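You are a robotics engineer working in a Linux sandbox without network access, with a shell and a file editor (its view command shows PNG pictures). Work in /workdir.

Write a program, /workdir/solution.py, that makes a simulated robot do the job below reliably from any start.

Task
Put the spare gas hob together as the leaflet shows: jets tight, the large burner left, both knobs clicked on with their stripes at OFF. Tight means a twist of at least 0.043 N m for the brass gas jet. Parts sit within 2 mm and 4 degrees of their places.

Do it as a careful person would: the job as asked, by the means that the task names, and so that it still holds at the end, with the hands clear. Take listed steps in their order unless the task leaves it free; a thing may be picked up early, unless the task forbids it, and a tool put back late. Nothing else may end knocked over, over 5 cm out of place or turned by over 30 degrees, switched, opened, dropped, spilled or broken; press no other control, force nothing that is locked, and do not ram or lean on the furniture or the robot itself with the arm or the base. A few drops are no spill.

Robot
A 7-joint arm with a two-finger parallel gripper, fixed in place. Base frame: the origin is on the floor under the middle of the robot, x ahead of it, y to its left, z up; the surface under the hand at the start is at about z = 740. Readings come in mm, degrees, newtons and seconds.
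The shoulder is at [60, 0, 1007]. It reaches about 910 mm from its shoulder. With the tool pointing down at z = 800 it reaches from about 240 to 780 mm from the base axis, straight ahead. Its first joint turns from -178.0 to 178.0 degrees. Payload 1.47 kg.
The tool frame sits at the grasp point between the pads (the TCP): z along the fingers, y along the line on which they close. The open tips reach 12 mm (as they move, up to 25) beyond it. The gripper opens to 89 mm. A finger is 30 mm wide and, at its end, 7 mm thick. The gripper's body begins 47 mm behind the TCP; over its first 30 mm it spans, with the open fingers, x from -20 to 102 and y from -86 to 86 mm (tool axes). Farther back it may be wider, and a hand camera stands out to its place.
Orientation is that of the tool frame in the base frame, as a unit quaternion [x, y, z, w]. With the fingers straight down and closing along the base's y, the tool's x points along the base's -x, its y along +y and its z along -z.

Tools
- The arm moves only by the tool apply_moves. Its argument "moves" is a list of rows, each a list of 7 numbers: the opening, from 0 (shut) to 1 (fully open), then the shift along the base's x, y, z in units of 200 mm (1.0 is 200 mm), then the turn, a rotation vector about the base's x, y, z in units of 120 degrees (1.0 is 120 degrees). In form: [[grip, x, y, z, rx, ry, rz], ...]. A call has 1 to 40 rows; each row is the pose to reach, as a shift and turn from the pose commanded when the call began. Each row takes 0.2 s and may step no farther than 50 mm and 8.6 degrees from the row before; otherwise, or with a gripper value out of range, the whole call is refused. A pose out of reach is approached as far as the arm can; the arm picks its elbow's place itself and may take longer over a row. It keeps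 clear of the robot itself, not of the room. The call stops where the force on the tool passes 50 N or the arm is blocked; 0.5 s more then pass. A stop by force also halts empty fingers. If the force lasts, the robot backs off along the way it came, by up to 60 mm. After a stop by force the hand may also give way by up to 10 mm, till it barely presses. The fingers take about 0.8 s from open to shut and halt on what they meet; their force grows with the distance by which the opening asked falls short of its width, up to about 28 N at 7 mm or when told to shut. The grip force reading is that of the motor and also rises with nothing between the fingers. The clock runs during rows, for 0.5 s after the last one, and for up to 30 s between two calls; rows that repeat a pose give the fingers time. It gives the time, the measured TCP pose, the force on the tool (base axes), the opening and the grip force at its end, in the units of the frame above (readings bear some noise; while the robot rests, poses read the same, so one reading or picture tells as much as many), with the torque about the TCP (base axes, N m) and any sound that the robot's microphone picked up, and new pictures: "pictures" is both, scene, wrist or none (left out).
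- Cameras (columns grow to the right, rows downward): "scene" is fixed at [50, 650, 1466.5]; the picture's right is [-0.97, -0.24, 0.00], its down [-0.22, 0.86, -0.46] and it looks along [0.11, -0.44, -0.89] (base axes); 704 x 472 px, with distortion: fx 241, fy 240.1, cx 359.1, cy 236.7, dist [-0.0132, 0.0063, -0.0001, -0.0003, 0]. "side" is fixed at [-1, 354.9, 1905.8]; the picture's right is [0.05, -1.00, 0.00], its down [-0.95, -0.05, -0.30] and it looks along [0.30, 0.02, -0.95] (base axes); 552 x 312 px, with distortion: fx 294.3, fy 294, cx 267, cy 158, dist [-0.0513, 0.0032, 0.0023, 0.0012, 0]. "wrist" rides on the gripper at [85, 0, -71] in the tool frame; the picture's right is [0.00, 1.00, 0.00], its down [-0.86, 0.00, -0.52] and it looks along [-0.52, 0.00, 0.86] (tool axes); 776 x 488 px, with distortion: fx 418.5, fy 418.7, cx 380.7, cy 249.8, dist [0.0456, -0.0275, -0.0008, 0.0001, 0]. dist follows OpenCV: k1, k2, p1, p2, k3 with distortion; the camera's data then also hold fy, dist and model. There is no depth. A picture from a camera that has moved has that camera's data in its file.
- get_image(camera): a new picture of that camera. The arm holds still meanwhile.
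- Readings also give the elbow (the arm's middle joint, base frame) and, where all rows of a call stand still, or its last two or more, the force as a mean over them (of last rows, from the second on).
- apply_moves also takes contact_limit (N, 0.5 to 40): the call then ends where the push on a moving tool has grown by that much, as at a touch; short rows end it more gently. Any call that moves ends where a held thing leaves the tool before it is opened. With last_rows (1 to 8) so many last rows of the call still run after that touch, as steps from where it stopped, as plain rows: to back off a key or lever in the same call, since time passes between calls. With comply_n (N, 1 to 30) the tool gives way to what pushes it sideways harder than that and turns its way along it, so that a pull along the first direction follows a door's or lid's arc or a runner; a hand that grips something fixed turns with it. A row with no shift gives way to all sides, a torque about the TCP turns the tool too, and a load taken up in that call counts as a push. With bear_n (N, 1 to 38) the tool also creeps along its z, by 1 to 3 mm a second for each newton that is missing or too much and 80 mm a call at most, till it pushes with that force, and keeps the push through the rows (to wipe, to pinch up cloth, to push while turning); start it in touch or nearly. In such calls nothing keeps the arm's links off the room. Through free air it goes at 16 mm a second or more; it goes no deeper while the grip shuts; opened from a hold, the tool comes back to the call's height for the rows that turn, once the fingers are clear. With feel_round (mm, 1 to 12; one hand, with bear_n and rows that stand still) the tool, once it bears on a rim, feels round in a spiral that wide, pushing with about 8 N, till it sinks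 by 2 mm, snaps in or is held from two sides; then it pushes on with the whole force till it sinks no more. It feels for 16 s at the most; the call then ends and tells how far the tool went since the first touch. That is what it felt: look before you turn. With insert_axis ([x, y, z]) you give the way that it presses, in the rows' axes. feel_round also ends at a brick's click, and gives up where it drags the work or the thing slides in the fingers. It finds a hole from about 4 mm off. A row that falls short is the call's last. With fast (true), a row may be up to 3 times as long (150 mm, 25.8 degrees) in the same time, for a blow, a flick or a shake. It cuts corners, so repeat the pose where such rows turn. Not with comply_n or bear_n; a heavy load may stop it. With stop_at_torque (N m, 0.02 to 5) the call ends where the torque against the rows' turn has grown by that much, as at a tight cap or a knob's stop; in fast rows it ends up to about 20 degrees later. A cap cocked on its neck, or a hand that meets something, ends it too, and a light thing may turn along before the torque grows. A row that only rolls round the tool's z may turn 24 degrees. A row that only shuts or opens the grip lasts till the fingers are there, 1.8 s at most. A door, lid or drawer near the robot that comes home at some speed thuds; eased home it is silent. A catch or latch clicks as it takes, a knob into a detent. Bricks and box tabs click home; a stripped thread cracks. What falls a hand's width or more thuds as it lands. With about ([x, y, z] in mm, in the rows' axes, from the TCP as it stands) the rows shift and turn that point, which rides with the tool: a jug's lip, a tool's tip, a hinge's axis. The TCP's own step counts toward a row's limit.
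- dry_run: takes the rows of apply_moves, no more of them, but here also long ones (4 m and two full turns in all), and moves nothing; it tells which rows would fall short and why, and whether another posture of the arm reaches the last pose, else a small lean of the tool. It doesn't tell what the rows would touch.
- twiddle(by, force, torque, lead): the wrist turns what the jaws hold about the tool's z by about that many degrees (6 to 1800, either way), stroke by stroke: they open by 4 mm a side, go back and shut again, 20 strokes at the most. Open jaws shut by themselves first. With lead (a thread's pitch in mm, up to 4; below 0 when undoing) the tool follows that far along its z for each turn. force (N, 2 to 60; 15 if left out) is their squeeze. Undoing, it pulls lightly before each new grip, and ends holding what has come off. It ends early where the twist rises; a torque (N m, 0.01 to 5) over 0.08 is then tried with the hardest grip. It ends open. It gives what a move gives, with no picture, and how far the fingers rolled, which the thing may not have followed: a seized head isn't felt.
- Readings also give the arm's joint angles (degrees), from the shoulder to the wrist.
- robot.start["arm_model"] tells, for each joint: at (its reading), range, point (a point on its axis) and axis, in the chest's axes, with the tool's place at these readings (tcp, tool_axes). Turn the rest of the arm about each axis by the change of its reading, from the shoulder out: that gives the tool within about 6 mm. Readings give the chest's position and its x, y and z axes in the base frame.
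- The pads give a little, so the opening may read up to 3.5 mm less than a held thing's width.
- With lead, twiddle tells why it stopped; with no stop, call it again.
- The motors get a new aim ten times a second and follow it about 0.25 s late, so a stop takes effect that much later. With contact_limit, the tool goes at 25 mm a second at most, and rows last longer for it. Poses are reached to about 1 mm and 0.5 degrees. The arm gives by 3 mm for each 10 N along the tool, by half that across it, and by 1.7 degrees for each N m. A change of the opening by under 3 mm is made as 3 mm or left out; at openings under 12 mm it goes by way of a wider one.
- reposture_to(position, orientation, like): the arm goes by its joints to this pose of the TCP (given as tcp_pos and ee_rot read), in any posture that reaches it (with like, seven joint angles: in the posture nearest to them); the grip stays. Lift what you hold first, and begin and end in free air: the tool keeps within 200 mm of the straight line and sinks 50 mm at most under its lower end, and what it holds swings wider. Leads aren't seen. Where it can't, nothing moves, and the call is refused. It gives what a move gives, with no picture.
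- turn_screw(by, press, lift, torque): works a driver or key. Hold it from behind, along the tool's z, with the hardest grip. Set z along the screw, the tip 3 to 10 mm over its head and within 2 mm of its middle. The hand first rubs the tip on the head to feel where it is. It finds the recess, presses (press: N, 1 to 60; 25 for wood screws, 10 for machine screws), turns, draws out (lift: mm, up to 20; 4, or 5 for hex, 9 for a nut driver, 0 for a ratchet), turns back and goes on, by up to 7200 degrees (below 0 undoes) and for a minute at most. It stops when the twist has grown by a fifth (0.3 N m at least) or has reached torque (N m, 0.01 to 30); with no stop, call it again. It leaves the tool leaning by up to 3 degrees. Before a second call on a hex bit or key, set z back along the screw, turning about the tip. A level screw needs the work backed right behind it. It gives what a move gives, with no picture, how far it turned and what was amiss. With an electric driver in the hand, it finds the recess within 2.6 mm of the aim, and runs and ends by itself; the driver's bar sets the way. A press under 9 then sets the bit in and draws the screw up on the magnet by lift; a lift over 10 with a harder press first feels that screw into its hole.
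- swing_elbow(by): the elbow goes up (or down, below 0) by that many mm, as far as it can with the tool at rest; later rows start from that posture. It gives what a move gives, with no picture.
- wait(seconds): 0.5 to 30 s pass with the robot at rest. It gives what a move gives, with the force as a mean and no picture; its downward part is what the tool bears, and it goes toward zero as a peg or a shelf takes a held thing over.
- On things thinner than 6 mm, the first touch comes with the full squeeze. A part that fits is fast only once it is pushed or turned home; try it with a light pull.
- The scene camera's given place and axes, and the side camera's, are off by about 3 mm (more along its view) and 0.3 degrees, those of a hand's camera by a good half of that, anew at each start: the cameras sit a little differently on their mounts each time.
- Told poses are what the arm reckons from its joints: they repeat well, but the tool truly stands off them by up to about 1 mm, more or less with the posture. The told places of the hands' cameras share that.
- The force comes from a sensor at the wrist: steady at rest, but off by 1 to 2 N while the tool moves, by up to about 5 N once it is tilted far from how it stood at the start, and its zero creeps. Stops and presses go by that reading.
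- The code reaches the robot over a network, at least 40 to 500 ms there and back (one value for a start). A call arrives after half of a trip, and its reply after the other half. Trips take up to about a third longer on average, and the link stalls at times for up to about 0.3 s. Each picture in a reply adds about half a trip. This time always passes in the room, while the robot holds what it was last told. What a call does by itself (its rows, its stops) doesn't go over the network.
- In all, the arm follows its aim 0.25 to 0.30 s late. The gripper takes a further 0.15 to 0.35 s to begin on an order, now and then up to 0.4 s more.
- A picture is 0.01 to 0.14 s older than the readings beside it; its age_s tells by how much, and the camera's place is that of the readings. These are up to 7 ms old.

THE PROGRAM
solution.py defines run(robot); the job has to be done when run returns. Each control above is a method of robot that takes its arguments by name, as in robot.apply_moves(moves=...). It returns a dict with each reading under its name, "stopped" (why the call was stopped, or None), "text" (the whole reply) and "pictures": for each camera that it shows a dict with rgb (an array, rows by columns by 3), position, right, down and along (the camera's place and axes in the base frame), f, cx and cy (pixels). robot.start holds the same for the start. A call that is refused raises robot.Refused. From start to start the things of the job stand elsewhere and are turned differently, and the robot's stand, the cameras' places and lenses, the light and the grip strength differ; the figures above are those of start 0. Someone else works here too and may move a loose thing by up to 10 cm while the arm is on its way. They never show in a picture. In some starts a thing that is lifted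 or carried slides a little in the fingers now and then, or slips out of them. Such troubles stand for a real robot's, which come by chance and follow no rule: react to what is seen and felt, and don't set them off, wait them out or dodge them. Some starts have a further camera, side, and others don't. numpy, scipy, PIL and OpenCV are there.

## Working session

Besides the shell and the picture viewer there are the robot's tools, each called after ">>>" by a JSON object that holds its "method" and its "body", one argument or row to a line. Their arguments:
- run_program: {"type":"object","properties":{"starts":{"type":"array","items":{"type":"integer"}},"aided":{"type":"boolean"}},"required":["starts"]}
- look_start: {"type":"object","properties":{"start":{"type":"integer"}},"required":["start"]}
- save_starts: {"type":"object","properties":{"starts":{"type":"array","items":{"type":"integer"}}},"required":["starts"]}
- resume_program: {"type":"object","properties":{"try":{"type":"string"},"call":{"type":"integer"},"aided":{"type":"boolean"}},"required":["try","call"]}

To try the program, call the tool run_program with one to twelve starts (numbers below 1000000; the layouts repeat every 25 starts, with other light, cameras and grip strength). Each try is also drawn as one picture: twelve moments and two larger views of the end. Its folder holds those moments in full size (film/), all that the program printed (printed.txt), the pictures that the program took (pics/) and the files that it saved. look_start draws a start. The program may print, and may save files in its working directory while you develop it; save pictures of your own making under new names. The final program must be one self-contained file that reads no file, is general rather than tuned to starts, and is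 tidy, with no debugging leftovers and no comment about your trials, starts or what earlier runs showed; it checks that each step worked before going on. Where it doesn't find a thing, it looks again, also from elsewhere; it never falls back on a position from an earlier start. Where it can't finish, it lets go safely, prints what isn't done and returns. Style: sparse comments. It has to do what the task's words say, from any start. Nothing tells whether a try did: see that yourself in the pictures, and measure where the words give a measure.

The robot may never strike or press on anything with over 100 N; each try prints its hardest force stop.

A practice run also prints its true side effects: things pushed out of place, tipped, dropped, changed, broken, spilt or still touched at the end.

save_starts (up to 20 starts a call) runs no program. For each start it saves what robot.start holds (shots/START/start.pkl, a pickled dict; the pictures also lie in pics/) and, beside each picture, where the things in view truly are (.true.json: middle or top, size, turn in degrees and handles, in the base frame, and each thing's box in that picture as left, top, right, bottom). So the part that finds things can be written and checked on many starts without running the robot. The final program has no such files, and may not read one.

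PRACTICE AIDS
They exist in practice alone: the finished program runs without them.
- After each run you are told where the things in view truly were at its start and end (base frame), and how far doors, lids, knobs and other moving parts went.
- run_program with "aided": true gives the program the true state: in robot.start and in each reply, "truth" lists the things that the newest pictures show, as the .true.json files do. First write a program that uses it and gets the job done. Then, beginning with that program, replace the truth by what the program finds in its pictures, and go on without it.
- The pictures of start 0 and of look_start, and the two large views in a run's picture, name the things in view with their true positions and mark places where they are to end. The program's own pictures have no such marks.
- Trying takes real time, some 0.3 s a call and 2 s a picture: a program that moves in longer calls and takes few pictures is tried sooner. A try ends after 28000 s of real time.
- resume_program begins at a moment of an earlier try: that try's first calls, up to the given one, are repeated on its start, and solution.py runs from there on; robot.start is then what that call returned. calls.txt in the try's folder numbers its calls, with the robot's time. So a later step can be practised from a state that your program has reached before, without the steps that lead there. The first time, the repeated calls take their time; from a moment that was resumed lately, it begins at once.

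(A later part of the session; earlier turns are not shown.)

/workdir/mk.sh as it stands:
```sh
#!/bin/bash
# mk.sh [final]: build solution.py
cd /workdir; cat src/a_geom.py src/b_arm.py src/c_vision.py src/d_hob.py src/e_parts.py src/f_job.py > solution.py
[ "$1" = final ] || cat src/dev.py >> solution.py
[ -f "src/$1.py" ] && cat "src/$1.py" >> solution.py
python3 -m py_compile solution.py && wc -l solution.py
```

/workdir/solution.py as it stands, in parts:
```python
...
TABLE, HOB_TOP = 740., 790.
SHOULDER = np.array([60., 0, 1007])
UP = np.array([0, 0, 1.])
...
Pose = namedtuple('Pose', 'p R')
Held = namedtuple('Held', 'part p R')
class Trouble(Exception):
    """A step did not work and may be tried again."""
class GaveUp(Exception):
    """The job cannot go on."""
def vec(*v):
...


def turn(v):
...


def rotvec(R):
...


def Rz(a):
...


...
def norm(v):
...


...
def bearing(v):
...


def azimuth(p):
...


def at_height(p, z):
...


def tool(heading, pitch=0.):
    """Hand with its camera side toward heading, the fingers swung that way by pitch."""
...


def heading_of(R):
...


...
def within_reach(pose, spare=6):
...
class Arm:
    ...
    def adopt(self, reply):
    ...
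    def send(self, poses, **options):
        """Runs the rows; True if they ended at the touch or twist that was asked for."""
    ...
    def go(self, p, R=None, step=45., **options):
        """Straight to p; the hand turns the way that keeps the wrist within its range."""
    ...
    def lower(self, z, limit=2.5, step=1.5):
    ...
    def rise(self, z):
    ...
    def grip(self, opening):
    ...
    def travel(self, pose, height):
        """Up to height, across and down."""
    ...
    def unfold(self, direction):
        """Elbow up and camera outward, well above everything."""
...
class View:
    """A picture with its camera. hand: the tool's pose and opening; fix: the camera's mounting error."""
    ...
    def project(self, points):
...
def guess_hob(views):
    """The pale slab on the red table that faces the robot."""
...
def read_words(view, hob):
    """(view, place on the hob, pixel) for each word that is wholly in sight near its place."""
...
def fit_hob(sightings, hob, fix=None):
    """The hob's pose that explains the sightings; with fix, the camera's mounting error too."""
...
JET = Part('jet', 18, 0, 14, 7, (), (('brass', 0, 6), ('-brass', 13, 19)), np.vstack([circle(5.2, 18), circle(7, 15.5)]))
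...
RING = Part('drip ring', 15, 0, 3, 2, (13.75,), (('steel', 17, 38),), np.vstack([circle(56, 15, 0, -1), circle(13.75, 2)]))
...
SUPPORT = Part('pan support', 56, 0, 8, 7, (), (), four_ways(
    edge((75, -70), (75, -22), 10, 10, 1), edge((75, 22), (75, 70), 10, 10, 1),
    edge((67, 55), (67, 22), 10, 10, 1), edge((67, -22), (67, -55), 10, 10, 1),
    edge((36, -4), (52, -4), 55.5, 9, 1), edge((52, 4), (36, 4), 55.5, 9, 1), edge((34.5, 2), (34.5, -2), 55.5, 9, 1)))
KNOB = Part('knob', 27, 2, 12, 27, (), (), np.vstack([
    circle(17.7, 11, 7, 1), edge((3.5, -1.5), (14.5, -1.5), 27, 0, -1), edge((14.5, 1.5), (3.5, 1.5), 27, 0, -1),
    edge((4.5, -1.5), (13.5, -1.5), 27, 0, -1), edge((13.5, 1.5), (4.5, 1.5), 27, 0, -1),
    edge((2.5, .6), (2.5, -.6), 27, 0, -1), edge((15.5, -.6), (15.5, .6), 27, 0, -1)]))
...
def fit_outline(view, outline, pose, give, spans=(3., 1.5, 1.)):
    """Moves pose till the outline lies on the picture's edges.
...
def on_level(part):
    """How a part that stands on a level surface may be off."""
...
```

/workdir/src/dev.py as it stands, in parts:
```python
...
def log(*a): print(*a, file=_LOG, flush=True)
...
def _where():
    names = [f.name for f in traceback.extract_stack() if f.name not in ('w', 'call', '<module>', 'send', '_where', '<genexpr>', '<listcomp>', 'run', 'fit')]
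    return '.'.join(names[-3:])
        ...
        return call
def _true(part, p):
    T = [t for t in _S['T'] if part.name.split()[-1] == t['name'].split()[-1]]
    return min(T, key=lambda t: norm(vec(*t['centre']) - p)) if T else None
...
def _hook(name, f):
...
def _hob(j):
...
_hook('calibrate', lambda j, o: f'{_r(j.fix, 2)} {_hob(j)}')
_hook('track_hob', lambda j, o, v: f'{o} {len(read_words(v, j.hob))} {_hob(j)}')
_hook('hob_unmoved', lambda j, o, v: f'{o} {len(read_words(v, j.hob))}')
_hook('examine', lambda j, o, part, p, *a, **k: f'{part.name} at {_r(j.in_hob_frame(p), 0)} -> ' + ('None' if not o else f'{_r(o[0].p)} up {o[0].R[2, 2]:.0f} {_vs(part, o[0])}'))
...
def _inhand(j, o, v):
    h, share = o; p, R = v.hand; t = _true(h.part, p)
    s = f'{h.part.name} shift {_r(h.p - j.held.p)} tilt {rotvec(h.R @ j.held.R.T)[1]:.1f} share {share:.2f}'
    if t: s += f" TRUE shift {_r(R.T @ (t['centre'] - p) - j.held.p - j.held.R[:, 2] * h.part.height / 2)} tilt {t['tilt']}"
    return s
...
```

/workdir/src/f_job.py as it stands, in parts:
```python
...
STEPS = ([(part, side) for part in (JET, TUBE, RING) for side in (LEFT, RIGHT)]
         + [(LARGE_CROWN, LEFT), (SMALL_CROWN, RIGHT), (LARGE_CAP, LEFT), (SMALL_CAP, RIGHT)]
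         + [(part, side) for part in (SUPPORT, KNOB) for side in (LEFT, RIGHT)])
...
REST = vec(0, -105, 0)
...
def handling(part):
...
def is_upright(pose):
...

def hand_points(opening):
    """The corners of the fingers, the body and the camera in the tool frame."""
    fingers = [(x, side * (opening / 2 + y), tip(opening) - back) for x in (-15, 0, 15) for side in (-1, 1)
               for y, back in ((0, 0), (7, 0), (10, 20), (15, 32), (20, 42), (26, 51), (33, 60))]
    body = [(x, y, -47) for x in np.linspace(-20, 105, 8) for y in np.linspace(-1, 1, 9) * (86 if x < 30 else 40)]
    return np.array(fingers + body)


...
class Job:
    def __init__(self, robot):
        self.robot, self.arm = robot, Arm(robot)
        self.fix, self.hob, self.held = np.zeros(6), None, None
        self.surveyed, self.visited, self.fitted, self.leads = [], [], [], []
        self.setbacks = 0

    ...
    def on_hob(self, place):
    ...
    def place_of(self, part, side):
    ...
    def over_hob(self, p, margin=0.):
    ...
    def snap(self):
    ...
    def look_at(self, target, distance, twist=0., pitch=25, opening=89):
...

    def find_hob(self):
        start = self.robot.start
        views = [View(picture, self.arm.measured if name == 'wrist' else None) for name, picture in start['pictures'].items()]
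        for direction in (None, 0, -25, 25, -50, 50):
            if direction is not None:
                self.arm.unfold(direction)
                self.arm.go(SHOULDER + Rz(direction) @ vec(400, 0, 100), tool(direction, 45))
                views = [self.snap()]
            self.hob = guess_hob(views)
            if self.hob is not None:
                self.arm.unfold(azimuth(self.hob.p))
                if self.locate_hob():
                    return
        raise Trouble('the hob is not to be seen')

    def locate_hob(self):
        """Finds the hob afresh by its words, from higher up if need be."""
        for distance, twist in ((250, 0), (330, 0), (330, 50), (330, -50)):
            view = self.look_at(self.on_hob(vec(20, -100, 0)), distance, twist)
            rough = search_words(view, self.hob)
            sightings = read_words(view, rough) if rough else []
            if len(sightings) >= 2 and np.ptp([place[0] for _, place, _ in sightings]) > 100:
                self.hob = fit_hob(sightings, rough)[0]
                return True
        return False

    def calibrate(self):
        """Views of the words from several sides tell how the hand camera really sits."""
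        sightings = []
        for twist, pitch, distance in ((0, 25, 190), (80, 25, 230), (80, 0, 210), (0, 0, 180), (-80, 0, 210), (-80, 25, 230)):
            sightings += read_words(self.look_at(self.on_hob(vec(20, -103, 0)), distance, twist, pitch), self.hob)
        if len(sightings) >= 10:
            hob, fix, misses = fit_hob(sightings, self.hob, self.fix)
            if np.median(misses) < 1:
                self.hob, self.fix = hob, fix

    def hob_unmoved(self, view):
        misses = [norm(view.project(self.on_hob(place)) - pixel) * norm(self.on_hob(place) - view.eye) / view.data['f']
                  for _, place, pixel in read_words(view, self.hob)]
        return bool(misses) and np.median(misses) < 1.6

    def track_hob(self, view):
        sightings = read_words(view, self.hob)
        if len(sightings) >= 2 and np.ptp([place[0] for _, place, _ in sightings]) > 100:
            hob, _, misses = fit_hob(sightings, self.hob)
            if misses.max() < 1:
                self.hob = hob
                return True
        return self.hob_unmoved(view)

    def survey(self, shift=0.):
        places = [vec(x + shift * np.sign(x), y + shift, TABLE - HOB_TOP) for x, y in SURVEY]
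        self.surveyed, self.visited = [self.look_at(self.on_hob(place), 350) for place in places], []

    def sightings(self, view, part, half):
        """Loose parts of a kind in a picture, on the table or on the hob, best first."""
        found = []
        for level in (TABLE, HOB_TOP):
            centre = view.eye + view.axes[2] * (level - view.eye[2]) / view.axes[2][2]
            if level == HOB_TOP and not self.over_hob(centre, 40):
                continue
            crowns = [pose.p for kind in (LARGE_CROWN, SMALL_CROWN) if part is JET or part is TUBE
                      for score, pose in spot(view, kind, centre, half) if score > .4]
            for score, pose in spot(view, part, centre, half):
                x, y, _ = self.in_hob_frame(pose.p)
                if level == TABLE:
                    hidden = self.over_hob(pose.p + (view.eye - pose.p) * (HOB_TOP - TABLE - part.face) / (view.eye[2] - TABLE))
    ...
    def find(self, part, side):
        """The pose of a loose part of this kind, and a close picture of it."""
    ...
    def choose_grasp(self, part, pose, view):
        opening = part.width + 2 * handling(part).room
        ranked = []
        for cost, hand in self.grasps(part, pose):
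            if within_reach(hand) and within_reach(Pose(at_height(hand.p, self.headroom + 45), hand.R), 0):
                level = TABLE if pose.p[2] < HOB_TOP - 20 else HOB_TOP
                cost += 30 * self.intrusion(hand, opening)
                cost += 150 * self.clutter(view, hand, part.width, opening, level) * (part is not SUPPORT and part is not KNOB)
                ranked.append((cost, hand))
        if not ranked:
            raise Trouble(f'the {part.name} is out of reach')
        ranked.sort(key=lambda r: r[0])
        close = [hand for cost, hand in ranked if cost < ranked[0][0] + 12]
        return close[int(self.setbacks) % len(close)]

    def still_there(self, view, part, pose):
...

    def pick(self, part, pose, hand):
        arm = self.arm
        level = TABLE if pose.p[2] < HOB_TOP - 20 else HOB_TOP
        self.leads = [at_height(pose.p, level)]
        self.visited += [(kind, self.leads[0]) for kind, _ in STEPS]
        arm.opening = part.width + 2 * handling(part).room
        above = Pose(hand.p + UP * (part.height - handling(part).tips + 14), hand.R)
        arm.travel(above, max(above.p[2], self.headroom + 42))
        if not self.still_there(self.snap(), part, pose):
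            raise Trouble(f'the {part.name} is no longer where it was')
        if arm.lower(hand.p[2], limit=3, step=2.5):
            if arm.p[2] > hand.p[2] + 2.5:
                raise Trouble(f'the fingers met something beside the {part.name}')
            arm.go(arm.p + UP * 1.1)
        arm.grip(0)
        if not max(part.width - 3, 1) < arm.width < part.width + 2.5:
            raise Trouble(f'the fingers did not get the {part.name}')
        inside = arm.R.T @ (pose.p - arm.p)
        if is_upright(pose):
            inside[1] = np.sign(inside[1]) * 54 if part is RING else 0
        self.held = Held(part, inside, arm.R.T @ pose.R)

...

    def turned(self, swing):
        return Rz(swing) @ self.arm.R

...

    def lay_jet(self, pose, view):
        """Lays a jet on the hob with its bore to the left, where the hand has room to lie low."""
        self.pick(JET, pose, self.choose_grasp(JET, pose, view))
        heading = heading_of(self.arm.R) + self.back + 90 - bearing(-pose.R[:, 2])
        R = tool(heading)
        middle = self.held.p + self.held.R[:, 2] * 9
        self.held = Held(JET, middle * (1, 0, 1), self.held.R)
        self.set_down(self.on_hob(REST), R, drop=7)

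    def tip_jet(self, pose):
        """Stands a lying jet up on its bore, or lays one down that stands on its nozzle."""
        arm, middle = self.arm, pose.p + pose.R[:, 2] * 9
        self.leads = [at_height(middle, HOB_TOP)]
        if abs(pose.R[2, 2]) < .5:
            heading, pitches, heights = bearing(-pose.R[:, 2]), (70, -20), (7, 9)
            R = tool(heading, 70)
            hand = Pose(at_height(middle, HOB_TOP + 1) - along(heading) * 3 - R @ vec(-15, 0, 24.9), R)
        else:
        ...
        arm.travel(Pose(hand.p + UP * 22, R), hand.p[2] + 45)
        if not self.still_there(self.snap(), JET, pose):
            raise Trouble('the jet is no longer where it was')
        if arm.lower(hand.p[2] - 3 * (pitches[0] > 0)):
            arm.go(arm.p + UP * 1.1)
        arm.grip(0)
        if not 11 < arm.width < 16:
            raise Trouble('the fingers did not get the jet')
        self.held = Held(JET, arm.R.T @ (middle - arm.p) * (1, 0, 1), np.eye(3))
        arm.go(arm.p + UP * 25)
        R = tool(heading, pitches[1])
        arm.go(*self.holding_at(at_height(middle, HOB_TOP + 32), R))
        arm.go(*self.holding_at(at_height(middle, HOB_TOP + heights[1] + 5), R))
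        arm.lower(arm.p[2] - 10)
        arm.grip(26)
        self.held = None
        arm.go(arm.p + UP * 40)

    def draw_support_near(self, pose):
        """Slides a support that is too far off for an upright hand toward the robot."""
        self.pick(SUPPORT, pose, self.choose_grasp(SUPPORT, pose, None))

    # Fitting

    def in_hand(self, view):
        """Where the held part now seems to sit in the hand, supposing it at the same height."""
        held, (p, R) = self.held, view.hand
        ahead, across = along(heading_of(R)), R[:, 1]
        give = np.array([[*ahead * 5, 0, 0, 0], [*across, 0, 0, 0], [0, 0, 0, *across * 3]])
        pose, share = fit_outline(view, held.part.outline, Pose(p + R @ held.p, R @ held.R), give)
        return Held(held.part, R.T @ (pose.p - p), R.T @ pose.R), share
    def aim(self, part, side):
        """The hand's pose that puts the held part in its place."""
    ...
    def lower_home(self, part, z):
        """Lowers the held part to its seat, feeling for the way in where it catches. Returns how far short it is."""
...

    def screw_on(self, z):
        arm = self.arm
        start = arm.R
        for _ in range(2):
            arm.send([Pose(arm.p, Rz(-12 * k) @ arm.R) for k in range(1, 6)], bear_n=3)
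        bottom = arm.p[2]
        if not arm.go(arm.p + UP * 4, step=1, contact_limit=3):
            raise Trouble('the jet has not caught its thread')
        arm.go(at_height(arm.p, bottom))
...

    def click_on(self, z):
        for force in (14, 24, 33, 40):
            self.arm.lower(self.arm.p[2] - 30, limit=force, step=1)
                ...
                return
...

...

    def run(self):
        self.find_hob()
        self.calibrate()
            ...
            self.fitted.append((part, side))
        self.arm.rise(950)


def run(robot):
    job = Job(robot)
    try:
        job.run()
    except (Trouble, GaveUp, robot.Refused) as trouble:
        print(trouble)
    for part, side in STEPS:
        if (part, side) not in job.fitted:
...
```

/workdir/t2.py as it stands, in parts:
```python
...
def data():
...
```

```bash
cd /workdir
python3 - <<'E'
s=open('src/f_job.py').read()
def rep(a,b):
    global s
    assert s.count(a)==1,(s.count(a),a)
    s=s.replace(a,b)
def between(a,b,new):
    global s
    i=s.index(a); j=s.index(b,i)
    s=s[:i]+new+s[j:]
rep("self.fix, self.hob, self.held = np.zeros(6), None, None","self.fix, self.hob, self.held, self.origin = np.zeros(6), None, None, None")
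between("    def calibrate(self):","    def survey(",'''    def calibrate(self):
        """Views of the words from several sides tell how the hand camera really sits."""
        for extra in (0, 25, 50):
            sightings = []
            for twist, pitch, distance in ((0, 25, 190), (80, 25, 230), (80, 0, 210), (0, 0, 180), (-80, 0, 210), (-80, 25, 230)):
                sightings += read_words(self.look_at(self.on_hob(vec(20, -103, 0)), distance + extra, twist, pitch), self.hob)
            if len({id(view) for view, _, _ in sightings}) >= 5 and len(sightings) >= 10:
                hob, fix, misses = fit_hob(sightings, self.hob, self.fix)
                if np.percentile(misses, 85) < 1.2:
                    self.hob, self.fix = hob, fix
                    return
            self.watch_hob()

    def hob_unmoved(self, view):
        misses = [norm(view.project(self.on_hob(place)) - pixel) * norm(self.on_hob(place) - view.eye) / view.data['f']
                  for _, place, pixel in read_words(view, self.hob)]
        return bool(misses) and np.median(misses) < 3

    def track_hob(self, view):
        """Refines the hob's pose from a picture; False if that does not show the hob in its place."""
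        sightings = read_words(view, self.hob)
        if len(sightings) < 2 or np.ptp([place[0] for _, place, _ in sightings]) < 100:
            return self.hob_unmoved(view)
        hob, _, misses = fit_hob(sightings, self.hob)
        if misses.max() > 1.5:
            return False
        share, swing = .4 if norm(hob.p - self.hob.p) < 1.5 else 1, rotvec(hob.R @ self.hob.R.T)
        self.hob = Pose(self.hob.p + share * (hob.p - self.hob.p), turn(share * swing) @ self.hob.R)
        return True

    def watch_hob(self, place=vec(20, -90, 0), twist=0):
        """A picture of the hob's top, after which the hob's pose is sure."""
        view = self.look_at(self.on_hob(place), 240, twist, opening=3)
        if self.track_hob(view):
            return view
        if not self.locate_hob():
            self.find_hob(afresh=True)
        return self.look_at(self.on_hob(place), 240, twist, opening=3)

''')
between("    def find_hob(self):","    def locate_hob(",'''    def find_hob(self, afresh=False):
        pictures = {} if afresh else self.robot.start['pictures']
        views = [View(picture, self.arm.measured if name == 'wrist' else None) for name, picture in pictures.items()]
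        for direction in (None, 0, -25, 25, -50, 50):
            if direction is not None:
                self.arm.rise(950)
                self.arm.unfold(direction)
                self.arm.go(SHOULDER + Rz(direction) @ vec(400, 0, 100), tool(direction, 45))
                views = [self.snap()]
            guess = guess_hob(views) if views else None
            if guess is not None:
                self.hob = guess
                self.arm.unfold(azimuth(guess.p))
                if self.locate_hob():
                    return
        raise GaveUp('the hob is not to be found')

''')
between("    def pick(self, part, pose, hand):","    def turned(",'''    def grip(self, part, pose, hand):
        arm = self.arm
        self.leads = [at_height(pose.p, level_of(pose))]
        self.visited += [(kind, self.leads[0]) for kind, _ in STEPS]
        arm.rise(self.headroom + 42)
        arm.opening = part.width + 2 * handling(part).room
        above = Pose(hand.p + UP * (part.height - handling(part).tips + 14), hand.R)
        arm.travel(above, max(above.p[2], self.headroom + 42))
        if not self.still_there(self.snap(), part, pose):
            raise Trouble(f'the {part.name} is no longer where it was')
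        if arm.lower(hand.p[2], limit=3, step=2.5):
            if arm.p[2] > hand.p[2] + 2.5:
                raise Trouble(f'the fingers met something beside the {part.name}')
            arm.go(arm.p + UP * 1.1)
        arm.grip(0)
        if not max(part.width - 3, 1) < arm.width < part.width + 2.5:
            raise Trouble(f'the fingers did not get the {part.name}')
        inside = arm.R.T @ (pose.p - arm.p)
        if is_upright(pose):
            inside[1] = np.sign(inside[1]) * 54 if part is RING else 0
        self.held, self.origin = Held(part, inside, arm.R.T @ pose.R), Pose(arm.p, arm.R)

    def has_part(self):
        return self.held is not None and self.arm.width > max(self.held.part.width - 3, 1)

    def is_fast(self):
        """A light pull on the gripped part; a loose one comes up with it."""
        arm, start = self.arm, self.arm.p
        if not arm.go(start + UP * 12, step=1.5, contact_limit=9 if self.held.part is SUPPORT else 4):
            return False
        arm.go(start)
        return True

    def holding_at(self, p, R):
        """The hand's pose that puts the held part's foot at p."""
        return Pose(p - R @ self.held.p, R)

    def carry(self, hand, least=0.):
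        """Brings the hand over this pose, with the held part clear of everything."""
        height = max(self.holding_at(UP * (self.headroom + 20), hand.R).p[2], least)
        self.arm.travel(Pose(at_height(hand.p, height), hand.R), height)
        if not self.has_part():
            raise Trouble(f'the {self.held.part.name} is no longer in the fingers')

    def carry_to_hob(self, hand):
        """As carry, but makes sure that the hob is still there. Returns a picture from over the pose."""
        self.carry(hand)
        view = self.snap()
        if self.setbacks >= 3 or self.hob_unmoved(view):
            return view
        for x in (20, -30):
            self.carry(Pose(self.on_hob(vec(x, -125, 0)), self.turned(self.back - heading_of(self.arm.R))), 880)
            if self.hob_unmoved(self.snap()):
                self.carry(hand)
                return self.snap()
        self.put_down(self.origin)
        raise Trouble('the hob is not to be seen in its place')

    def let_go(self):
        self.leads = [at_height(self.arm.p + self.arm.R @ self.held.p, self.leads[0][2])]
        self.arm.grip(min(self.arm.width + 9, 89))
        self.held = None

    def put_down(self, hand):
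        """Lowers the held part onto a level place, where the hand will be at about this pose."""
        arm = self.arm
        self.carry(hand)
        arm.go(at_height(arm.p, min(arm.p[2], hand.p[2] + 20)))
        if not arm.lower(hand.p[2] - 8, step=2):
            arm.lower(self.holding_at(UP * (TABLE - 8), arm.R).p[2], step=2)
        self.leads = [UP * level_of(Pose(arm.p + arm.R @ self.held.p, None))]
        self.let_go()

    def rest_on_hob(self, swing, lift=0.):
        """Puts the held part on the free place between the spindles; lift: its foot's height there."""
        hand = self.holding_at(self.on_hob(REST + UP * lift), self.turned(swing))
        self.carry_to_hob(hand)
        self.put_down(hand)

''')
between("    def lay_jet(self","    def tip_jet(",'''    def lay_jet(self, pose, view):
        """Lays a jet on the hob with its bore to the left, where the hand has room to lie low."""
        self.grip(JET, pose, self.choose_grasp(JET, pose, view))
        heading = heading_of(self.arm.R) + self.back + 90 - bearing(-pose.R[:, 2])
        middle = self.held.p + self.held.R[:, 2] * 9
        self.held = Held(JET, middle * (1, 0, 1), self.held.R)
        hand = self.holding_at(self.on_hob(REST + UP * 7), tool(heading))
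        self.carry_to_hob(hand)
        self.put_down(hand)

''')
rep('''        self.held = Held(JET, arm.R.T @ (middle - arm.p) * (1, 0, 1), np.eye(3))
''','''        self.held, self.origin = Held(JET, arm.R.T @ (middle - arm.p) * (1, 0, 1), np.eye(3)), Pose(arm.p, arm.R)
''')
between("    def draw_support_near(","    # Fitting",'''    def draw_near(self):
        """Slides the gripped support along the hob's side till an upright hand reaches it."""
        arm = self.arm
        upright, way = tool(heading_of(arm.R)), -self.hob.R[:, 1]
        start = arm.p + arm.R[:, 2] * 25 + UP * 25
        distance = next((d for d in range(30, 160, 10) if within_reach(Pose(start + way * d + UP * 90, upright), 15)), 160)
        arm.go(arm.p + UP * 1.5)
        arm.go(arm.p + way * distance, step=5, contact_limit=12)
        self.let_go()

''')
between("    def screw_on(self, z):","    def click_on(",'''    def start_thread(self):
        for _ in range(2):
            self.arm.send([Pose(self.arm.p, Rz(-12 * k) @ self.arm.R) for k in range(1, 6)], bear_n=3)
        if not self.is_fast():
            raise Trouble('the jet has not caught its thread')

    def tighten(self):
        arm = self.arm
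        arm.grip(22)
        self.held = None
        arm.go(arm.p, self.turned(azimuth(arm.p) - heading_of(arm.R)))
        for _ in range(4):
            arm.adopt(self.robot.twiddle(by=1200, force=15, torque=.07, lead=1.))
            if 'rose to the torque' in arm.reply['text']:
                break
            if arm.reply['stopped']:
                raise Trouble(arm.reply['stopped'])
        arm.opening = arm.width
        rest = self.robot.wait(seconds=.5)['moment'][2]
        arm.grip(0)
        twist = 0.
        for _ in range(12):
            arm.send([Pose(arm.p, Rz(-2.5) @ arm.R)] * 2)
            twist = arm.reply['moment'][2] - rest
            if twist > .065:
                break
        arm.grip(22)
        if twist <= .065:
            raise Trouble('the jet is not tight')

''')
between("    def click_on(self, z):","    def run(self):",'''    def click_on(self):
        for force in (14, 24, 33, 40):
            self.arm.lower(self.arm.p[2] - 30, limit=force, step=1)
            if 'snap' in self.arm.reply['text'] or 'click' in self.arm.reply['text']:
                break
        else:
            if not self.is_fast():
                raise Trouble('the knob did not click on')
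        self.let_go()

    def has_slid(self, first, view):
        before, was = self.in_hand(first)
        now, share = self.in_hand(view)
        return share < .55 * was or abs(now.p[0] - before.p[0]) > 2.5

    def put_in_place(self, part, side, first):
        hand = self.aim(part, side)
        if self.has_slid(first, self.carry_to_hob(hand)) and self.setbacks < 5:
            raise Trouble(f'the {part.name} has slid in the fingers')
        self.leads = [at_height(self.place_of(part, side).p, HOB_TOP)]
        short = self.lower_home(part, hand.p[2])
        if short > (4.2 if part is JET else 3 if part is KNOB else 7 if part is SUPPORT else 2):
            raise Trouble(f'the {part.name} does not go down on its seat')
        if part is JET:
            self.start_thread()
            self.tighten()
        elif part is KNOB:
            self.click_on()
        else:
            self.let_go()

    def sits_right(self, part, side):
        for twist in (0, 40):
            view = self.watch_hob(vec(side * 40, -110 if part is KNOB else -80, 0), twist)
            place = self.place_of(part, side)
            pose, share = fit_outline(view, part.outline, place, on_level(part))
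            if share > .4 and norm(pose.p - place.p) < 2.5 and norm(rotvec(pose.R @ place.R.T)) < 4:
                return True
        return False

    def recover(self):
        """Leaves the hand empty and in free air, and the hob's pose sure."""
        arm = self.arm
        if self.has_part():
            if self.over_hob(arm.p) and self.is_fast():
                self.let_go()
            elif self.held.part in (RING, SUPPORT) or not self.over_hob(arm.p):
                self.put_down(self.origin)
            else:
                self.put_down(self.holding_at(self.on_hob(REST), arm.R))
        elif self.held:
            below = arm.p + arm.R @ self.held.p
            self.leads, self.held = [at_height(below, HOB_TOP if self.over_hob(below) else TABLE)], None
        elif arm.opening == 0:
            arm.grip(min(arm.width + 9, 89))
        arm.rise(self.headroom + 42)

    def advance(self, part, side):
        """Takes the part one stage on; True once it is fitted."""
        pose, view = self.find(part, side)
        if part is JET and not is_upright(pose):
            at_rest = norm((pose.p - self.on_hob(REST))[:2]) < 35
            if at_rest and (pose.R[2, 2] < -.9 or pose.R[:, 2] @ self.hob.R[:, 0] > .9):
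                self.tip_jet(pose)
            elif pose.R[2, 2] < -.9:
                self.grip(JET, Pose(pose.p - UP * 18, np.eye(3)), self.choose_grasp(JET, Pose(pose.p - UP * 18, np.eye(3)), view))
                self.rest_on_hob(0)
            else:
                self.lay_jet(pose, view)
            return False
        hand = self.choose_grasp(part, pose, view)
        self.grip(part, pose, hand)
        first = self.snap()
        if part is SUPPORT and hand.R[2, 0] > .1 and level_of(pose) == TABLE:
            self.draw_near()
            return False
        if level_of(pose) > TABLE and norm(pose.p - self.on_hob(REST)) > 40 and self.is_fast():
            if part is JET:
                self.tighten()
            else:
                self.let_go()
        elif part is KNOB and self.held.R[0, 0] < 0:
            self.rest_on_hob(self.back + 90 - heading_of(hand.R))
            return False
        else:
            self.put_in_place(part, side, first)
        if not self.sits_right(part, side):
            raise Trouble(f'the {part.name} does not sit right')
        return True

    def fit(self, part, side):
        self.leads, self.setbacks, troubled = [], 0, False
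        while self.setbacks < 9:
            try:
                if troubled:
                    self.recover()
                    self.watch_hob()
                    troubled = False
                if self.advance(part, side):
                    return
                self.setbacks += .25
            except Trouble as trouble:
                print(f'{trouble}; trying again')
                self.setbacks, troubled = self.setbacks + 1, True
        raise GaveUp(f'the {part.name} would not go on')

''')
rep('''def hand_points(opening):''','''def level_of(pose):
    return TABLE if pose.p[2] < HOB_TOP - 15 else HOB_TOP


def hand_points(opening):''')
rep("                level = TABLE if pose.p[2] < HOB_TOP - 20 else HOB_TOP\n","")
rep("part.width, opening, level) * (part","part.width, opening, level_of(pose)) * (part")
rep("elif self.held.part in (RING, SUPPORT) or","elif self.held.part is RING or self.held.part is SUPPORT or")
rep("""        self.arm.rise(950)


def run(robot):
    job = Job(robot)
    try:
        job.run()
    except (Trouble, GaveUp, robot.Refused) as trouble:
        print(trouble)
""","""
    def withdraw(self):
        for _ in range(3):
            try:
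                if self.hob is not None:
                    self.recover()
                self.arm.rise(950)
                return
            except (Trouble, self.robot.Refused) as trouble:
                print(trouble)


def run(robot):
    job = Job(robot)
    try:
        job.run()
    except (Trouble, GaveUp, robot.Refused) as trouble:
        print(trouble)
    job.withdraw()
""")
open('src/f_job.py','w').write(s)

s=open('src/dev.py').read()
rep("_hook('hob_unmoved', lambda j, o, v: f'{o} {len(read_words(v, j.hob))}')","_hook('hob_unmoved', lambda j, o, v: None if o else f'{o} {len(read_words(v, j.hob))}')")
rep("_hook('track_hob', lambda j, o, v: f'{o} {len(read_words(v, j.hob))} {_hob(j)}')","_hook('track_hob', lambda j, o, v: f'{o} {len(read_words(v, j.hob))} {_hob(j)}')\n_hook('advance', lambda *a: None); _hook('recover', lambda *a: None); _hook('is_fast', lambda j, o: o)")
rep("h, share = o; p, R = v.hand; t = _true(h.part, p)","h, share = o; p, R = v.hand; t = _true(h.part, p, getattr(v, 'T', None))")
rep("def _true(part, p):\n    T = [t for t in _S['T'] if","def _true(part, p, T=None):\n    T = [t for t in T or _S['T'] if")
s+='''_snap = Job.snap
def _snap2(self):
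    v = _snap(self); v.T = _S['T']; return v
Job.snap = _snap2
'''
rep("('w', 'call',","('w', 'call', '_snap2', 'snap', '_run_code',")
open('src/dev.py','w').write(s)
E
./mk.sh; grep -n "pick\b\|set_down" solution.py
```

```text
1299 solution.py
```

```bash
cd /workdir && python3 - <<'E'
s=open('src/f_job.py').read()
def rep(a,b,n=1):
    global s
    assert s.count(a)==n,(s.count(a),a)
    s=s.replace(a,b)
rep('''def level_of(pose):
    return TABLE if pose.p[2] < HOB_TOP - 15 else HOB_TOP
''','''def level_of(p):
    return TABLE if p[2] < HOB_TOP - 15 else HOB_TOP
''')
rep("        self.leads = [UP * level_of(Pose(arm.p + arm.R @ self.held.p, None))]\n","")
rep("""        self.leads = [at_height(self.arm.p + self.arm.R @ self.held.p, self.leads[0][2])]
""","""        foot = self.arm.p + self.arm.R @ self.held.p
        self.leads = [at_height(foot, level_of(foot))]
""")
s=s.replace("level_of(pose)","level_of(pose.p)")
open('src/f_job.py','w').write(s)
E
./mk.sh; cat > brief.sh <<'E'
#!/bin/bash
# brief.sh RUN : troubles, slides and odd things of each start of a run
for d in runs/$1*; do echo "== $d $(tail -1 $d/printed.txt)"; python3 - $d <<'P'
import sys,re
for l in open(sys.argv[1]+'/log.txt'):
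    l=l.rstrip()
    if l.startswith('!!') or 'left the tool' in l or 'REFUSED' in l or 'thud' in l or 'crack' in l or 'hook failed' in l: print('  ',l[:170])
    elif l.startswith('## in_hand'):
        m=re.search(r'TRUE shift \[(.*)\] tilt (\S+)',l)
        if m:
            x,y,z=map(float,m[1].split(','))
            if max(abs(x),abs(z))>2.6 or float(m[2])>2: print('  ',l)
    elif l.startswith('## sits_right') and 'False' in l: print('  ',l)
    elif l.startswith('## examine'):
        m=re.search(r'err \[(.*?)\]',l)
        if m and max(abs(float(v)) for v in m[1].split(','))>2.4: print('  ',l)
P
done
E
chmod +x brief.sh; ./brief.sh 019_start4
```

```text
1299 solution.py
== runs/019_start4 calls 475 pictures 106 time 999.6
   ## in_hand pan support shift [-3.2, 0.7, -1.9] tilt -1.5 share 0.29 TRUE shift [-15.6, 0.1, 5.4] tilt 21
```

>>> {"method": "run_program", "body": {
  "starts": [0,2,3,5,6,7,8,9],
  "aided": true
}}

```text
start 0: the program ran to its end; ended at 835 s after 475 calls; force stops 0; side effects: none; picture: runs/020_start0/film.png
truly, at the start (base frame, mm): spare gas hob middle [446.0, 379.0, 770.0], turned -41.0 degrees; mixing tube middle [379.0, 59.0, 753.0], turned 15.0 degrees; steel drip ring middle [503.0, 19.0, 747.0], turned -51.0 degrees; large burner crown middle [747.0, -91.0, 749.0], turned -121.0 degrees; large burner cap middle [595.0, -91.0, 748.0], turned 120.0 degrees; iron pan support middle [729.0, 128.0, 768.0], turned 43.0 degrees; mixing tube middle [237.0, 305.0, 753.0], turned 19.0 degrees; steel drip ring middle [142.0, 535.0, 747.0], turned 25.0 degrees; small burner crown middle [-55.0, 605.0, 749.0], turned -161.0 degrees; small burner cap middle [84.0, 729.0, 748.0], turned 126.0 degrees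; iron pan support middle [293.0, 674.0, 768.0], turned 26.0 degrees; brass gas jet middle [376.0, 163.0, 747.0], turned -146.0 degrees; black gas knob middle [419.0, 128.0, 753.0], turned -39.0 degrees; brass gas jet middle [333.0, 189.0, 747.0], turned 119.0 degrees; black gas knob middle [132.0, 337.0, 753.0], turned -11.0 degrees
truly, at the end (base frame, mm): spare gas hob middle [446.0, 379.0, 770.0], turned -41.0 degrees; mixing tube middle [524.0, 352.0, 803.0], turned 27.0 degrees; steel drip ring middle [525.0, 351.0, 797.0], turned -16.0 degrees; large burner crown middle [391.0, 467.0, 817.0], turned -58.0 degrees; large burner cap middle [391.0, 467.0, 828.0], turned -163.0 degrees; iron pan support middle [523.0, 352.0, 818.0], turned 49.0 degrees; mixing tube middle [391.0, 466.0, 803.0], turned 10.0 degrees; steel drip ring middle [392.0, 466.0, 797.0], turned -1.0 degrees; small burner crown middle [524.0, 352.0, 817.0], turned 136.0 degrees; small burner cap middle [524.0, 352.0, 828.0], turned 74.0 degrees; iron pan support middle [391.0, 467.0, 818.0], turned 49.0 degrees; black gas knob middle [446.0, 262.0, 805.0], turned -41.0 degrees; black gas knob middle [313.0, 378.0, 805.0], turned -41.0 degrees; gas hob leaflet middle [713.0, 520.0, 873.0], turned -45.0 degrees
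the large cap is no longer where it was; trying again
calls 475 pictures 109 time 835.0

start 2: the program ran to its end; ended at 1148 s after 541 calls; force stops 0; side effects: none; picture: runs/020_start2/film.png
truly, at the start (base frame, mm): spare gas hob middle [526.0, 422.0, 770.0], turned -45.0 degrees; mixing tube middle [317.0, 298.0, 753.0], turned 3.0 degrees; steel drip ring middle [622.0, 79.0, 747.0], turned 6.0 degrees; large burner crown middle [746.0, -1.0, 749.0], turned 103.0 degrees; large burner cap middle [674.0, -62.0, 748.0], turned -133.0 degrees; iron pan support middle [834.0, 186.0, 768.0], turned -80.0 degrees; mixing tube middle [367.0, 352.0, 753.0], turned 38.0 degrees; steel drip ring middle [188.0, 488.0, 747.0], turned 50.0 degrees; small burner crown middle [153.0, 602.0, 749.0], turned -82.0 degrees; small burner cap middle [152.0, 795.0, 748.0], turned -29.0 degrees; iron pan support middle [321.0, 630.0, 768.0], turned -39.0 degrees; brass gas jet middle [417.0, 248.0, 747.0], turned -10.0 degrees; black gas knob middle [453.0, 197.0, 753.0], turned 117.0 degrees; brass gas jet middle [397.0, 323.0, 747.0], turned 11.0 degrees; black gas knob middle [291.0, 419.0, 753.0], turned -25.0 degrees
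truly, at the end (base frame, mm): spare gas hob middle [526.0, 422.0, 770.0], turned -45.0 degrees; mixing tube middle [602.0, 390.0, 803.0], turned -1.0 degrees; steel drip ring middle [601.0, 389.0, 797.0], turned 33.0 degrees; large burner crown middle [478.0, 514.0, 817.0], turned 154.0 degrees; large burner cap middle [478.0, 514.0, 828.0], turned -122.0 degrees; iron pan support middle [602.0, 389.0, 818.0], turned -44.0 degrees; mixing tube middle [477.0, 513.0, 803.0], turned 62.0 degrees; steel drip ring middle [477.0, 513.0, 797.0], turned 30.0 degrees; small burner crown middle [602.0, 390.0, 817.0], turned -127.0 degrees; small burner cap middle [602.0, 390.0, 828.0], turned -76.0 degrees; iron pan support middle [477.0, 513.0, 818.0], turned -44.0 degrees; brass gas jet middle [602.0, 389.0, 799.0], turned 140.0 degrees; black gas knob middle [519.0, 305.0, 805.0], turned -44.0 degrees; brass gas jet middle [477.0, 513.0, 799.0], turned 133.0 degrees; black gas knob middle [394.0, 429.0, 805.0], turned -44.0 degrees; gas hob leaflet middle [680.0, 662.0, 873.0], turned -48.0 degrees
calls 541 pictures 126 time 1147.7

start 3: the program ran to its end; ended at 1057 s after 503 calls; force stops 0; side effects: none; picture: runs/020_start3/film.png
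truly, at the start (base frame, mm): spare gas hob middle [723.0, 84.0, 770.0], turned -86.0 degrees; mixing tube middle [443.0, -69.0, 753.0], turned -12.0 degrees; steel drip ring middle [491.0, -257.0, 747.0], turned 131.0 degrees; large burner crown middle [781.0, -407.0, 749.0], turned -142.0 degrees; large burner cap middle [560.0, -486.0, 748.0], turned -79.0 degrees; iron pan support middle [685.0, -225.0, 768.0], turned -98.0 degrees; mixing tube middle [552.0, 120.0, 753.0], turned 37.0 degrees; steel drip ring middle [552.0, 391.0, 747.0], turned -80.0 degrees; small burner crown middle [591.0, 524.0, 749.0], turned 53.0 degrees; small burner cap middle [503.0, 547.0, 748.0], turned 23.0 degrees; iron pan support middle [736.0, 446.0, 768.0], turned 80.0 degrees; brass gas jet middle [501.0, -41.0, 747.0], turned 94.0 degrees; black gas knob middle [538.0, -95.0, 753.0], turned -77.0 degrees; brass gas jet middle [508.0, 49.0, 747.0], turned -141.0 degrees; black gas knob middle [504.0, 227.0, 753.0], turned -4.0 degrees
truly, at the end (base frame, mm): spare gas hob middle [723.0, 84.0, 770.0], turned -86.0 degrees; mixing tube middle [758.0, 9.0, 803.0], turned 69.0 degrees; steel drip ring middle [759.0, 9.0, 797.0], turned 178.0 degrees; large burner crown middle [748.0, 185.0, 817.0], turned -90.0 degrees; large burner cap middle [748.0, 184.0, 828.0], turned -36.0 degrees; iron pan support middle [759.0, 10.0, 818.0], turned -87.0 degrees; mixing tube middle [747.0, 185.0, 803.0], turned 50.0 degrees; steel drip ring middle [746.0, 185.0, 797.0], turned -133.0 degrees; small burner crown middle [757.0, 8.0, 817.0], turned 9.0 degrees; small burner cap middle [758.0, 8.0, 828.0], turned -12.0 degrees; iron pan support middle [746.0, 185.0, 818.0], turned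 4.0 degrees; brass gas jet middle [759.0, 10.0, 799.0], turned 92.0 degrees; black gas knob middle [641.0, 1.0, 805.0], turned -87.0 degrees; brass gas jet middle [746.0, 185.0, 799.0], turned 88.0 degrees; black gas knob middle [629.0, 177.0, 805.0], turned -86.0 degrees; gas hob leaflet middle [1010.0, 53.0, 873.0], turned -92.0 degrees
cannot get a view of it; trying again
the drip ring does not go down on its seat; trying again
calls 503 pictures 115 time 1057.2

start 5: the program ran to its end; ended at 825 s after 431 calls; force stops 0; side effects: none; picture: runs/020_start5/film.png
truly, at the start (base frame, mm): spare gas hob middle [536.0, 422.0, 770.0], turned -43.0 degrees; mixing tube middle [423.0, 285.0, 753.0], turned -63.0 degrees; steel drip ring middle [591.0, 72.0, 747.0], turned 124.0 degrees; large burner crown middle [707.0, -45.0, 749.0], turned 173.0 degrees; large burner cap middle [722.0, 152.0, 748.0], turned 124.0 degrees; iron pan support middle [816.0, 266.0, 768.0], turned -51.0 degrees; mixing tube middle [467.0, 123.0, 753.0], turned 74.0 degrees; steel drip ring middle [169.0, 502.0, 747.0], turned 129.0 degrees; small burner crown middle [217.0, 748.0, 749.0], turned -169.0 degrees; small burner cap middle [177.0, 678.0, 748.0], turned 45.0 degrees; iron pan support middle [324.0, 642.0, 768.0], turned -45.0 degrees; brass gas jet middle [355.0, 258.0, 747.0], turned -143.0 degrees; black gas knob middle [530.0, 168.0, 753.0], turned 104.0 degrees; brass gas jet middle [415.0, 160.0, 747.0], turned -156.0 degrees; black gas knob middle [272.0, 403.0, 753.0], turned -144.0 degrees
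truly, at the end (base frame, mm): spare gas hob middle [535.0, 422.0, 770.0], turned -43.0 degrees; mixing tube middle [482.0, 511.0, 803.0], turned -49.0 degrees; steel drip ring middle [612.0, 390.0, 797.0], turned 151.0 degrees; large burner crown middle [482.0, 511.0, 817.0], turned -133.0 degrees; large burner cap middle [481.0, 510.0, 828.0], turned 161.0 degrees; iron pan support middle [816.0, 266.0, 768.0], turned -51.0 degrees; mixing tube middle [613.0, 391.0, 803.0], turned 91.0 degrees; steel drip ring middle [482.0, 512.0, 797.0], turned 99.0 degrees; small burner crown middle [614.0, 391.0, 817.0], turned 148.0 degrees; small burner cap middle [177.0, 678.0, 748.0], turned 45.0 degrees; iron pan support middle [324.0, 642.0, 768.0], turned -45.0 degrees; brass gas jet middle [483.0, 511.0, 799.0], turned 133.0 degrees; black gas knob middle [530.0, 168.0, 753.0], turned 104.0 degrees; brass gas jet middle [612.0, 391.0, 799.0], turned 127.0 degrees; black gas knob middle [272.0, 403.0, 753.0], turned -144.0 degrees; gas hob leaflet middle [668.0, 678.0, 873.0], turned -48.0 degrees
the large cap does not sit right; trying again
the large cap is not to be found
Not done: the left large cap
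Not done: the right small cap
Not done: the left pan support
Not done: the right pan support
Not done: the left knob
Not done: the right knob
calls 431 pictures 111 time 824.8

start 6: the program ran to its end; ended at 1222 s after 580 calls; force stops 0; side effects: none; picture: runs/020_start6/film.png
truly, at the start (base frame, mm): spare gas hob middle [507.0, 449.0, 770.0], turned -45.0 degrees; mixing tube middle [326.0, 279.0, 753.0], turned -161.0 degrees; steel drip ring middle [560.0, 88.0, 747.0], turned 135.0 degrees; large burner crown middle [596.0, 197.0, 749.0], turned 44.0 degrees; large burner cap middle [665.0, -18.0, 748.0], turned -36.0 degrees; iron pan support middle [783.0, 173.0, 768.0], turned -74.0 degrees; mixing tube middle [270.0, 445.0, 753.0], turned 68.0 degrees; steel drip ring middle [138.0, 550.0, 747.0], turned 68.0 degrees; small burner crown middle [168.0, 724.0, 749.0], turned -131.0 degrees; small burner cap middle [292.0, 592.0, 748.0], turned 70.0 degrees; iron pan support middle [348.0, 787.0, 768.0], turned -24.0 degrees; brass gas jet middle [369.0, 250.0, 747.0], turned -33.0 degrees; black gas knob middle [486.0, 158.0, 753.0], turned 142.0 degrees; brass gas jet middle [441.0, 245.0, 747.0], turned -26.0 degrees; black gas knob middle [313.0, 366.0, 753.0], turned -94.0 degrees; gas hob leaflet middle [718.0, 611.0, 873.0], turned -40.0 degrees
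truly, at the end (base frame, mm): spare gas hob middle [507.0, 448.0, 770.0], turned -45.0 degrees; mixing tube middle [583.0, 415.0, 803.0], turned -169.0 degrees; steel drip ring middle [583.0, 416.0, 797.0], turned 164.0 degrees; large burner crown middle [459.0, 540.0, 817.0], turned 74.0 degrees; large burner cap middle [460.0, 540.0, 828.0], turned 4.0 degrees; iron pan support middle [583.0, 415.0, 818.0], turned -45.0 degrees; mixing tube middle [459.0, 540.0, 803.0], turned 58.0 degrees; steel drip ring middle [458.0, 540.0, 797.0], turned 39.0 degrees; small burner crown middle [582.0, 416.0, 817.0], turned -174.0 degrees; small burner cap middle [583.0, 416.0, 828.0], turned 40.0 degrees; iron pan support middle [458.0, 540.0, 818.0], turned -45.0 degrees; brass gas jet middle [583.0, 416.0, 799.0], turned 123.0 degrees; black gas knob middle [486.0, 158.0, 753.0], turned 142.0 degrees; brass gas jet middle [458.0, 539.0, 799.0], turned 140.0 degrees; black gas knob middle [375.0, 456.0, 805.0], turned -45.0 degrees; gas hob leaflet middle [718.0, 611.0, 873.0], turned -40.0 degrees
the jet is no longer where it was; trying again
the jet is no longer where it was; trying again
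the jet is no longer where it was; trying again
the jet is no longer where it was; trying again
cannot get a view of it; trying again
cannot get a view of it; trying again
cannot get a view of it; trying again
cannot get a view of it; trying again
cannot get a view of it; trying again
cannot get a view of it; trying again
cannot get a view of it; trying again
cannot get a view of it; trying again
cannot get a view of it; trying again
the knob would not go on
Not done: the right knob
calls 580 pictures 150 time 1221.7

start 7: the program ran to its end; ended at 1015 s after 487 calls; force stops 0; side effects: none; picture: runs/020_start7/film.png
truly, at the start (base frame, mm): spare gas hob middle [665.0, -50.0, 770.0], turned -92.0 degrees; mixing tube middle [441.0, -138.0, 753.0], turned 46.0 degrees; steel drip ring middle [450.0, -341.0, 747.0], turned 91.0 degrees; large burner crown middle [429.0, -537.0, 749.0], turned 88.0 degrees; large burner cap middle [659.0, -510.0, 748.0], turned -54.0 degrees; iron pan support middle [636.0, -345.0, 768.0], turned -97.0 degrees; mixing tube middle [430.0, -254.0, 753.0], turned 2.0 degrees; steel drip ring middle [482.0, 267.0, 747.0], turned -92.0 degrees; small burner crown middle [531.0, 468.0, 749.0], turned -64.0 degrees; small burner cap middle [453.0, 513.0, 748.0], turned 125.0 degrees; iron pan support middle [694.0, 273.0, 768.0], turned 2.0 degrees; brass gas jet middle [496.0, -137.0, 747.0], turned -27.0 degrees; black gas knob middle [492.0, -242.0, 753.0], turned 112.0 degrees; brass gas jet middle [493.0, 7.0, 747.0], turned -78.0 degrees; black gas knob middle [486.0, 88.0, 753.0], turned -134.0 degrees
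truly, at the end (base frame, mm): spare gas hob middle [665.0, -50.0, 770.0], turned -92.0 degrees; mixing tube middle [698.0, 48.0, 803.0], turned 63.0 degrees; steel drip ring middle [694.0, -129.0, 797.0], turned 120.0 degrees; large burner crown middle [699.0, 48.0, 817.0], turned 87.0 degrees; large burner cap middle [700.0, 48.0, 828.0], turned 7.0 degrees; iron pan support middle [693.0, -129.0, 818.0], turned -92.0 degrees; mixing tube middle [693.0, -128.0, 803.0], turned 2.0 degrees; steel drip ring middle [698.0, 47.0, 797.0], turned -119.0 degrees; small burner crown middle [693.0, -128.0, 817.0], turned -117.0 degrees; small burner cap middle [693.0, -129.0, 828.0], turned 73.0 degrees; iron pan support middle [697.0, 48.0, 818.0], turned -2.0 degrees; black gas knob middle [574.0, -125.0, 805.0], turned -92.0 degrees; black gas knob middle [579.0, 51.0, 805.0], turned -92.0 degrees; gas hob leaflet middle [946.0, -50.0, 873.0], turned -94.0 degrees
the large cap is no longer where it was; trying again
calls 487 pictures 113 time 1015.1

start 8: the program ran to its end; ended at 967 s after 498 calls; force stops 0; side effects: none; picture: runs/020_start8/film.png
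truly, at the start (base frame, mm): spare gas hob middle [449.0, 419.0, 770.0], turned -47.0 degrees; mixing tube middle [361.0, 255.0, 753.0], turned 17.0 degrees; steel drip ring middle [584.0, 139.0, 747.0], turned -60.0 degrees; large burner crown middle [731.0, 65.0, 749.0], turned 53.0 degrees; large burner cap middle [611.0, -35.0, 748.0], turned 117.0 degrees; iron pan support middle [799.0, 280.0, 768.0], turned -178.0 degrees; mixing tube middle [262.0, 273.0, 753.0], turned 167.0 degrees; steel drip ring middle [136.0, 507.0, 747.0], turned -40.0 degrees; small burner crown middle [47.0, 619.0, 749.0], turned 95.0 degrees; small burner cap middle [94.0, 782.0, 748.0], turned 17.0 degrees; iron pan support middle [247.0, 699.0, 768.0], turned 180.0 degrees; brass gas jet middle [374.0, 195.0, 747.0], turned 94.0 degrees; black gas knob middle [414.0, 163.0, 753.0], turned -73.0 degrees; brass gas jet middle [407.0, 230.0, 747.0], turned -35.0 degrees; black gas knob middle [191.0, 423.0, 753.0], turned -140.0 degrees
truly, at the end (base frame, mm): spare gas hob middle [449.0, 419.0, 770.0], turned -47.0 degrees; mixing tube middle [523.0, 383.0, 803.0], turned 19.0 degrees; steel drip ring middle [523.0, 383.0, 797.0], turned -35.0 degrees; large burner crown middle [403.0, 512.0, 817.0], turned 103.0 degrees; large burner cap middle [403.0, 513.0, 828.0], turned 162.0 degrees; iron pan support middle [524.0, 383.0, 818.0], turned -137.0 degrees; mixing tube middle [403.0, 512.0, 803.0], turned 175.0 degrees; steel drip ring middle [404.0, 511.0, 797.0], turned -65.0 degrees; small burner crown middle [523.0, 384.0, 817.0], turned 44.0 degrees; small burner cap middle [523.0, 384.0, 828.0], turned -30.0 degrees; iron pan support middle [402.0, 512.0, 818.0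], turned 133.0 degrees; brass gas jet middle [523.0, 383.0, 799.0], turned 135.0 degrees; black gas knob middle [317.0, 431.0, 805.0], turned -47.0 degrees; brass gas jet middle [403.0, 512.0, 799.0], turned 156.0 degrees; black gas knob middle [437.0, 302.0, 805.0], turned -47.0 degrees; gas hob leaflet middle [640.0, 610.0, 873.0], turned -49.0 degrees
stopped in row 10: the arm was blocked (arm near the robot's body); the commanded pose is now the measured one; trying again
calls 498 pictures 115 time 966.7

start 9: the program ran to its end; ended at 1016 s after 490 calls; force stops 0; side effects: none; picture: runs/020_start9/film.png
truly, at the start (base frame, mm): spare gas hob middle [649.0, 87.0, 770.0], turned -95.0 degrees; mixing tube middle [413.0, -43.0, 753.0], turned -109.0 degrees; steel drip ring middle [473.0, -236.0, 747.0], turned -88.0 degrees; large burner crown middle [589.0, -294.0, 749.0], turned -23.0 degrees; large burner cap middle [471.0, -365.0, 748.0], turned 27.0 degrees; iron pan support middle [738.0, -308.0, 768.0], turned 98.0 degrees; mixing tube middle [438.0, 74.0, 753.0], turned 118.0 degrees; steel drip ring middle [513.0, 402.0, 747.0], turned -15.0 degrees; small burner crown middle [525.0, 587.0, 749.0], turned 151.0 degrees; small burner cap middle [438.0, 564.0, 748.0], turned 85.0 degrees; iron pan support middle [709.0, 429.0, 768.0], turned -65.0 degrees; brass gas jet middle [419.0, 13.0, 747.0], turned -37.0 degrees; black gas knob middle [443.0, -128.0, 753.0], turned -100.0 degrees; brass gas jet middle [487.0, 141.0, 747.0], turned 159.0 degrees; black gas knob middle [455.0, 198.0, 753.0], turned 174.0 degrees
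truly, at the end (base frame, mm): spare gas hob middle [649.0, 87.0, 770.0], turned -94.0 degrees; mixing tube middle [674.0, 8.0, 803.0], turned -101.0 degrees; steel drip ring middle [674.0, 8.0, 797.0], turned -59.0 degrees; large burner crown middle [687.0, 183.0, 817.0], turned 22.0 degrees; large burner cap middle [687.0, 184.0, 828.0], turned 85.0 degrees; iron pan support middle [673.0, 8.0, 818.0], turned 86.0 degrees; mixing tube middle [687.0, 183.0, 803.0], turned 121.0 degrees; steel drip ring middle [688.0, 183.0, 797.0], turned -40.0 degrees; small burner crown middle [674.0, 8.0, 817.0], turned 101.0 degrees; small burner cap middle [674.0, 8.0, 828.0], turned 75.0 degrees; iron pan support middle [686.0, 184.0, 818.0], turned -94.0 degrees; black gas knob middle [555.0, 17.0, 805.0], turned -94.0 degrees; black gas knob middle [569.0, 193.0, 805.0], turned -95.0 degrees; gas hob leaflet middle [937.0, 136.0, 873.0], turned -93.0 degrees
calls 490 pictures 117 time 1016.2
```

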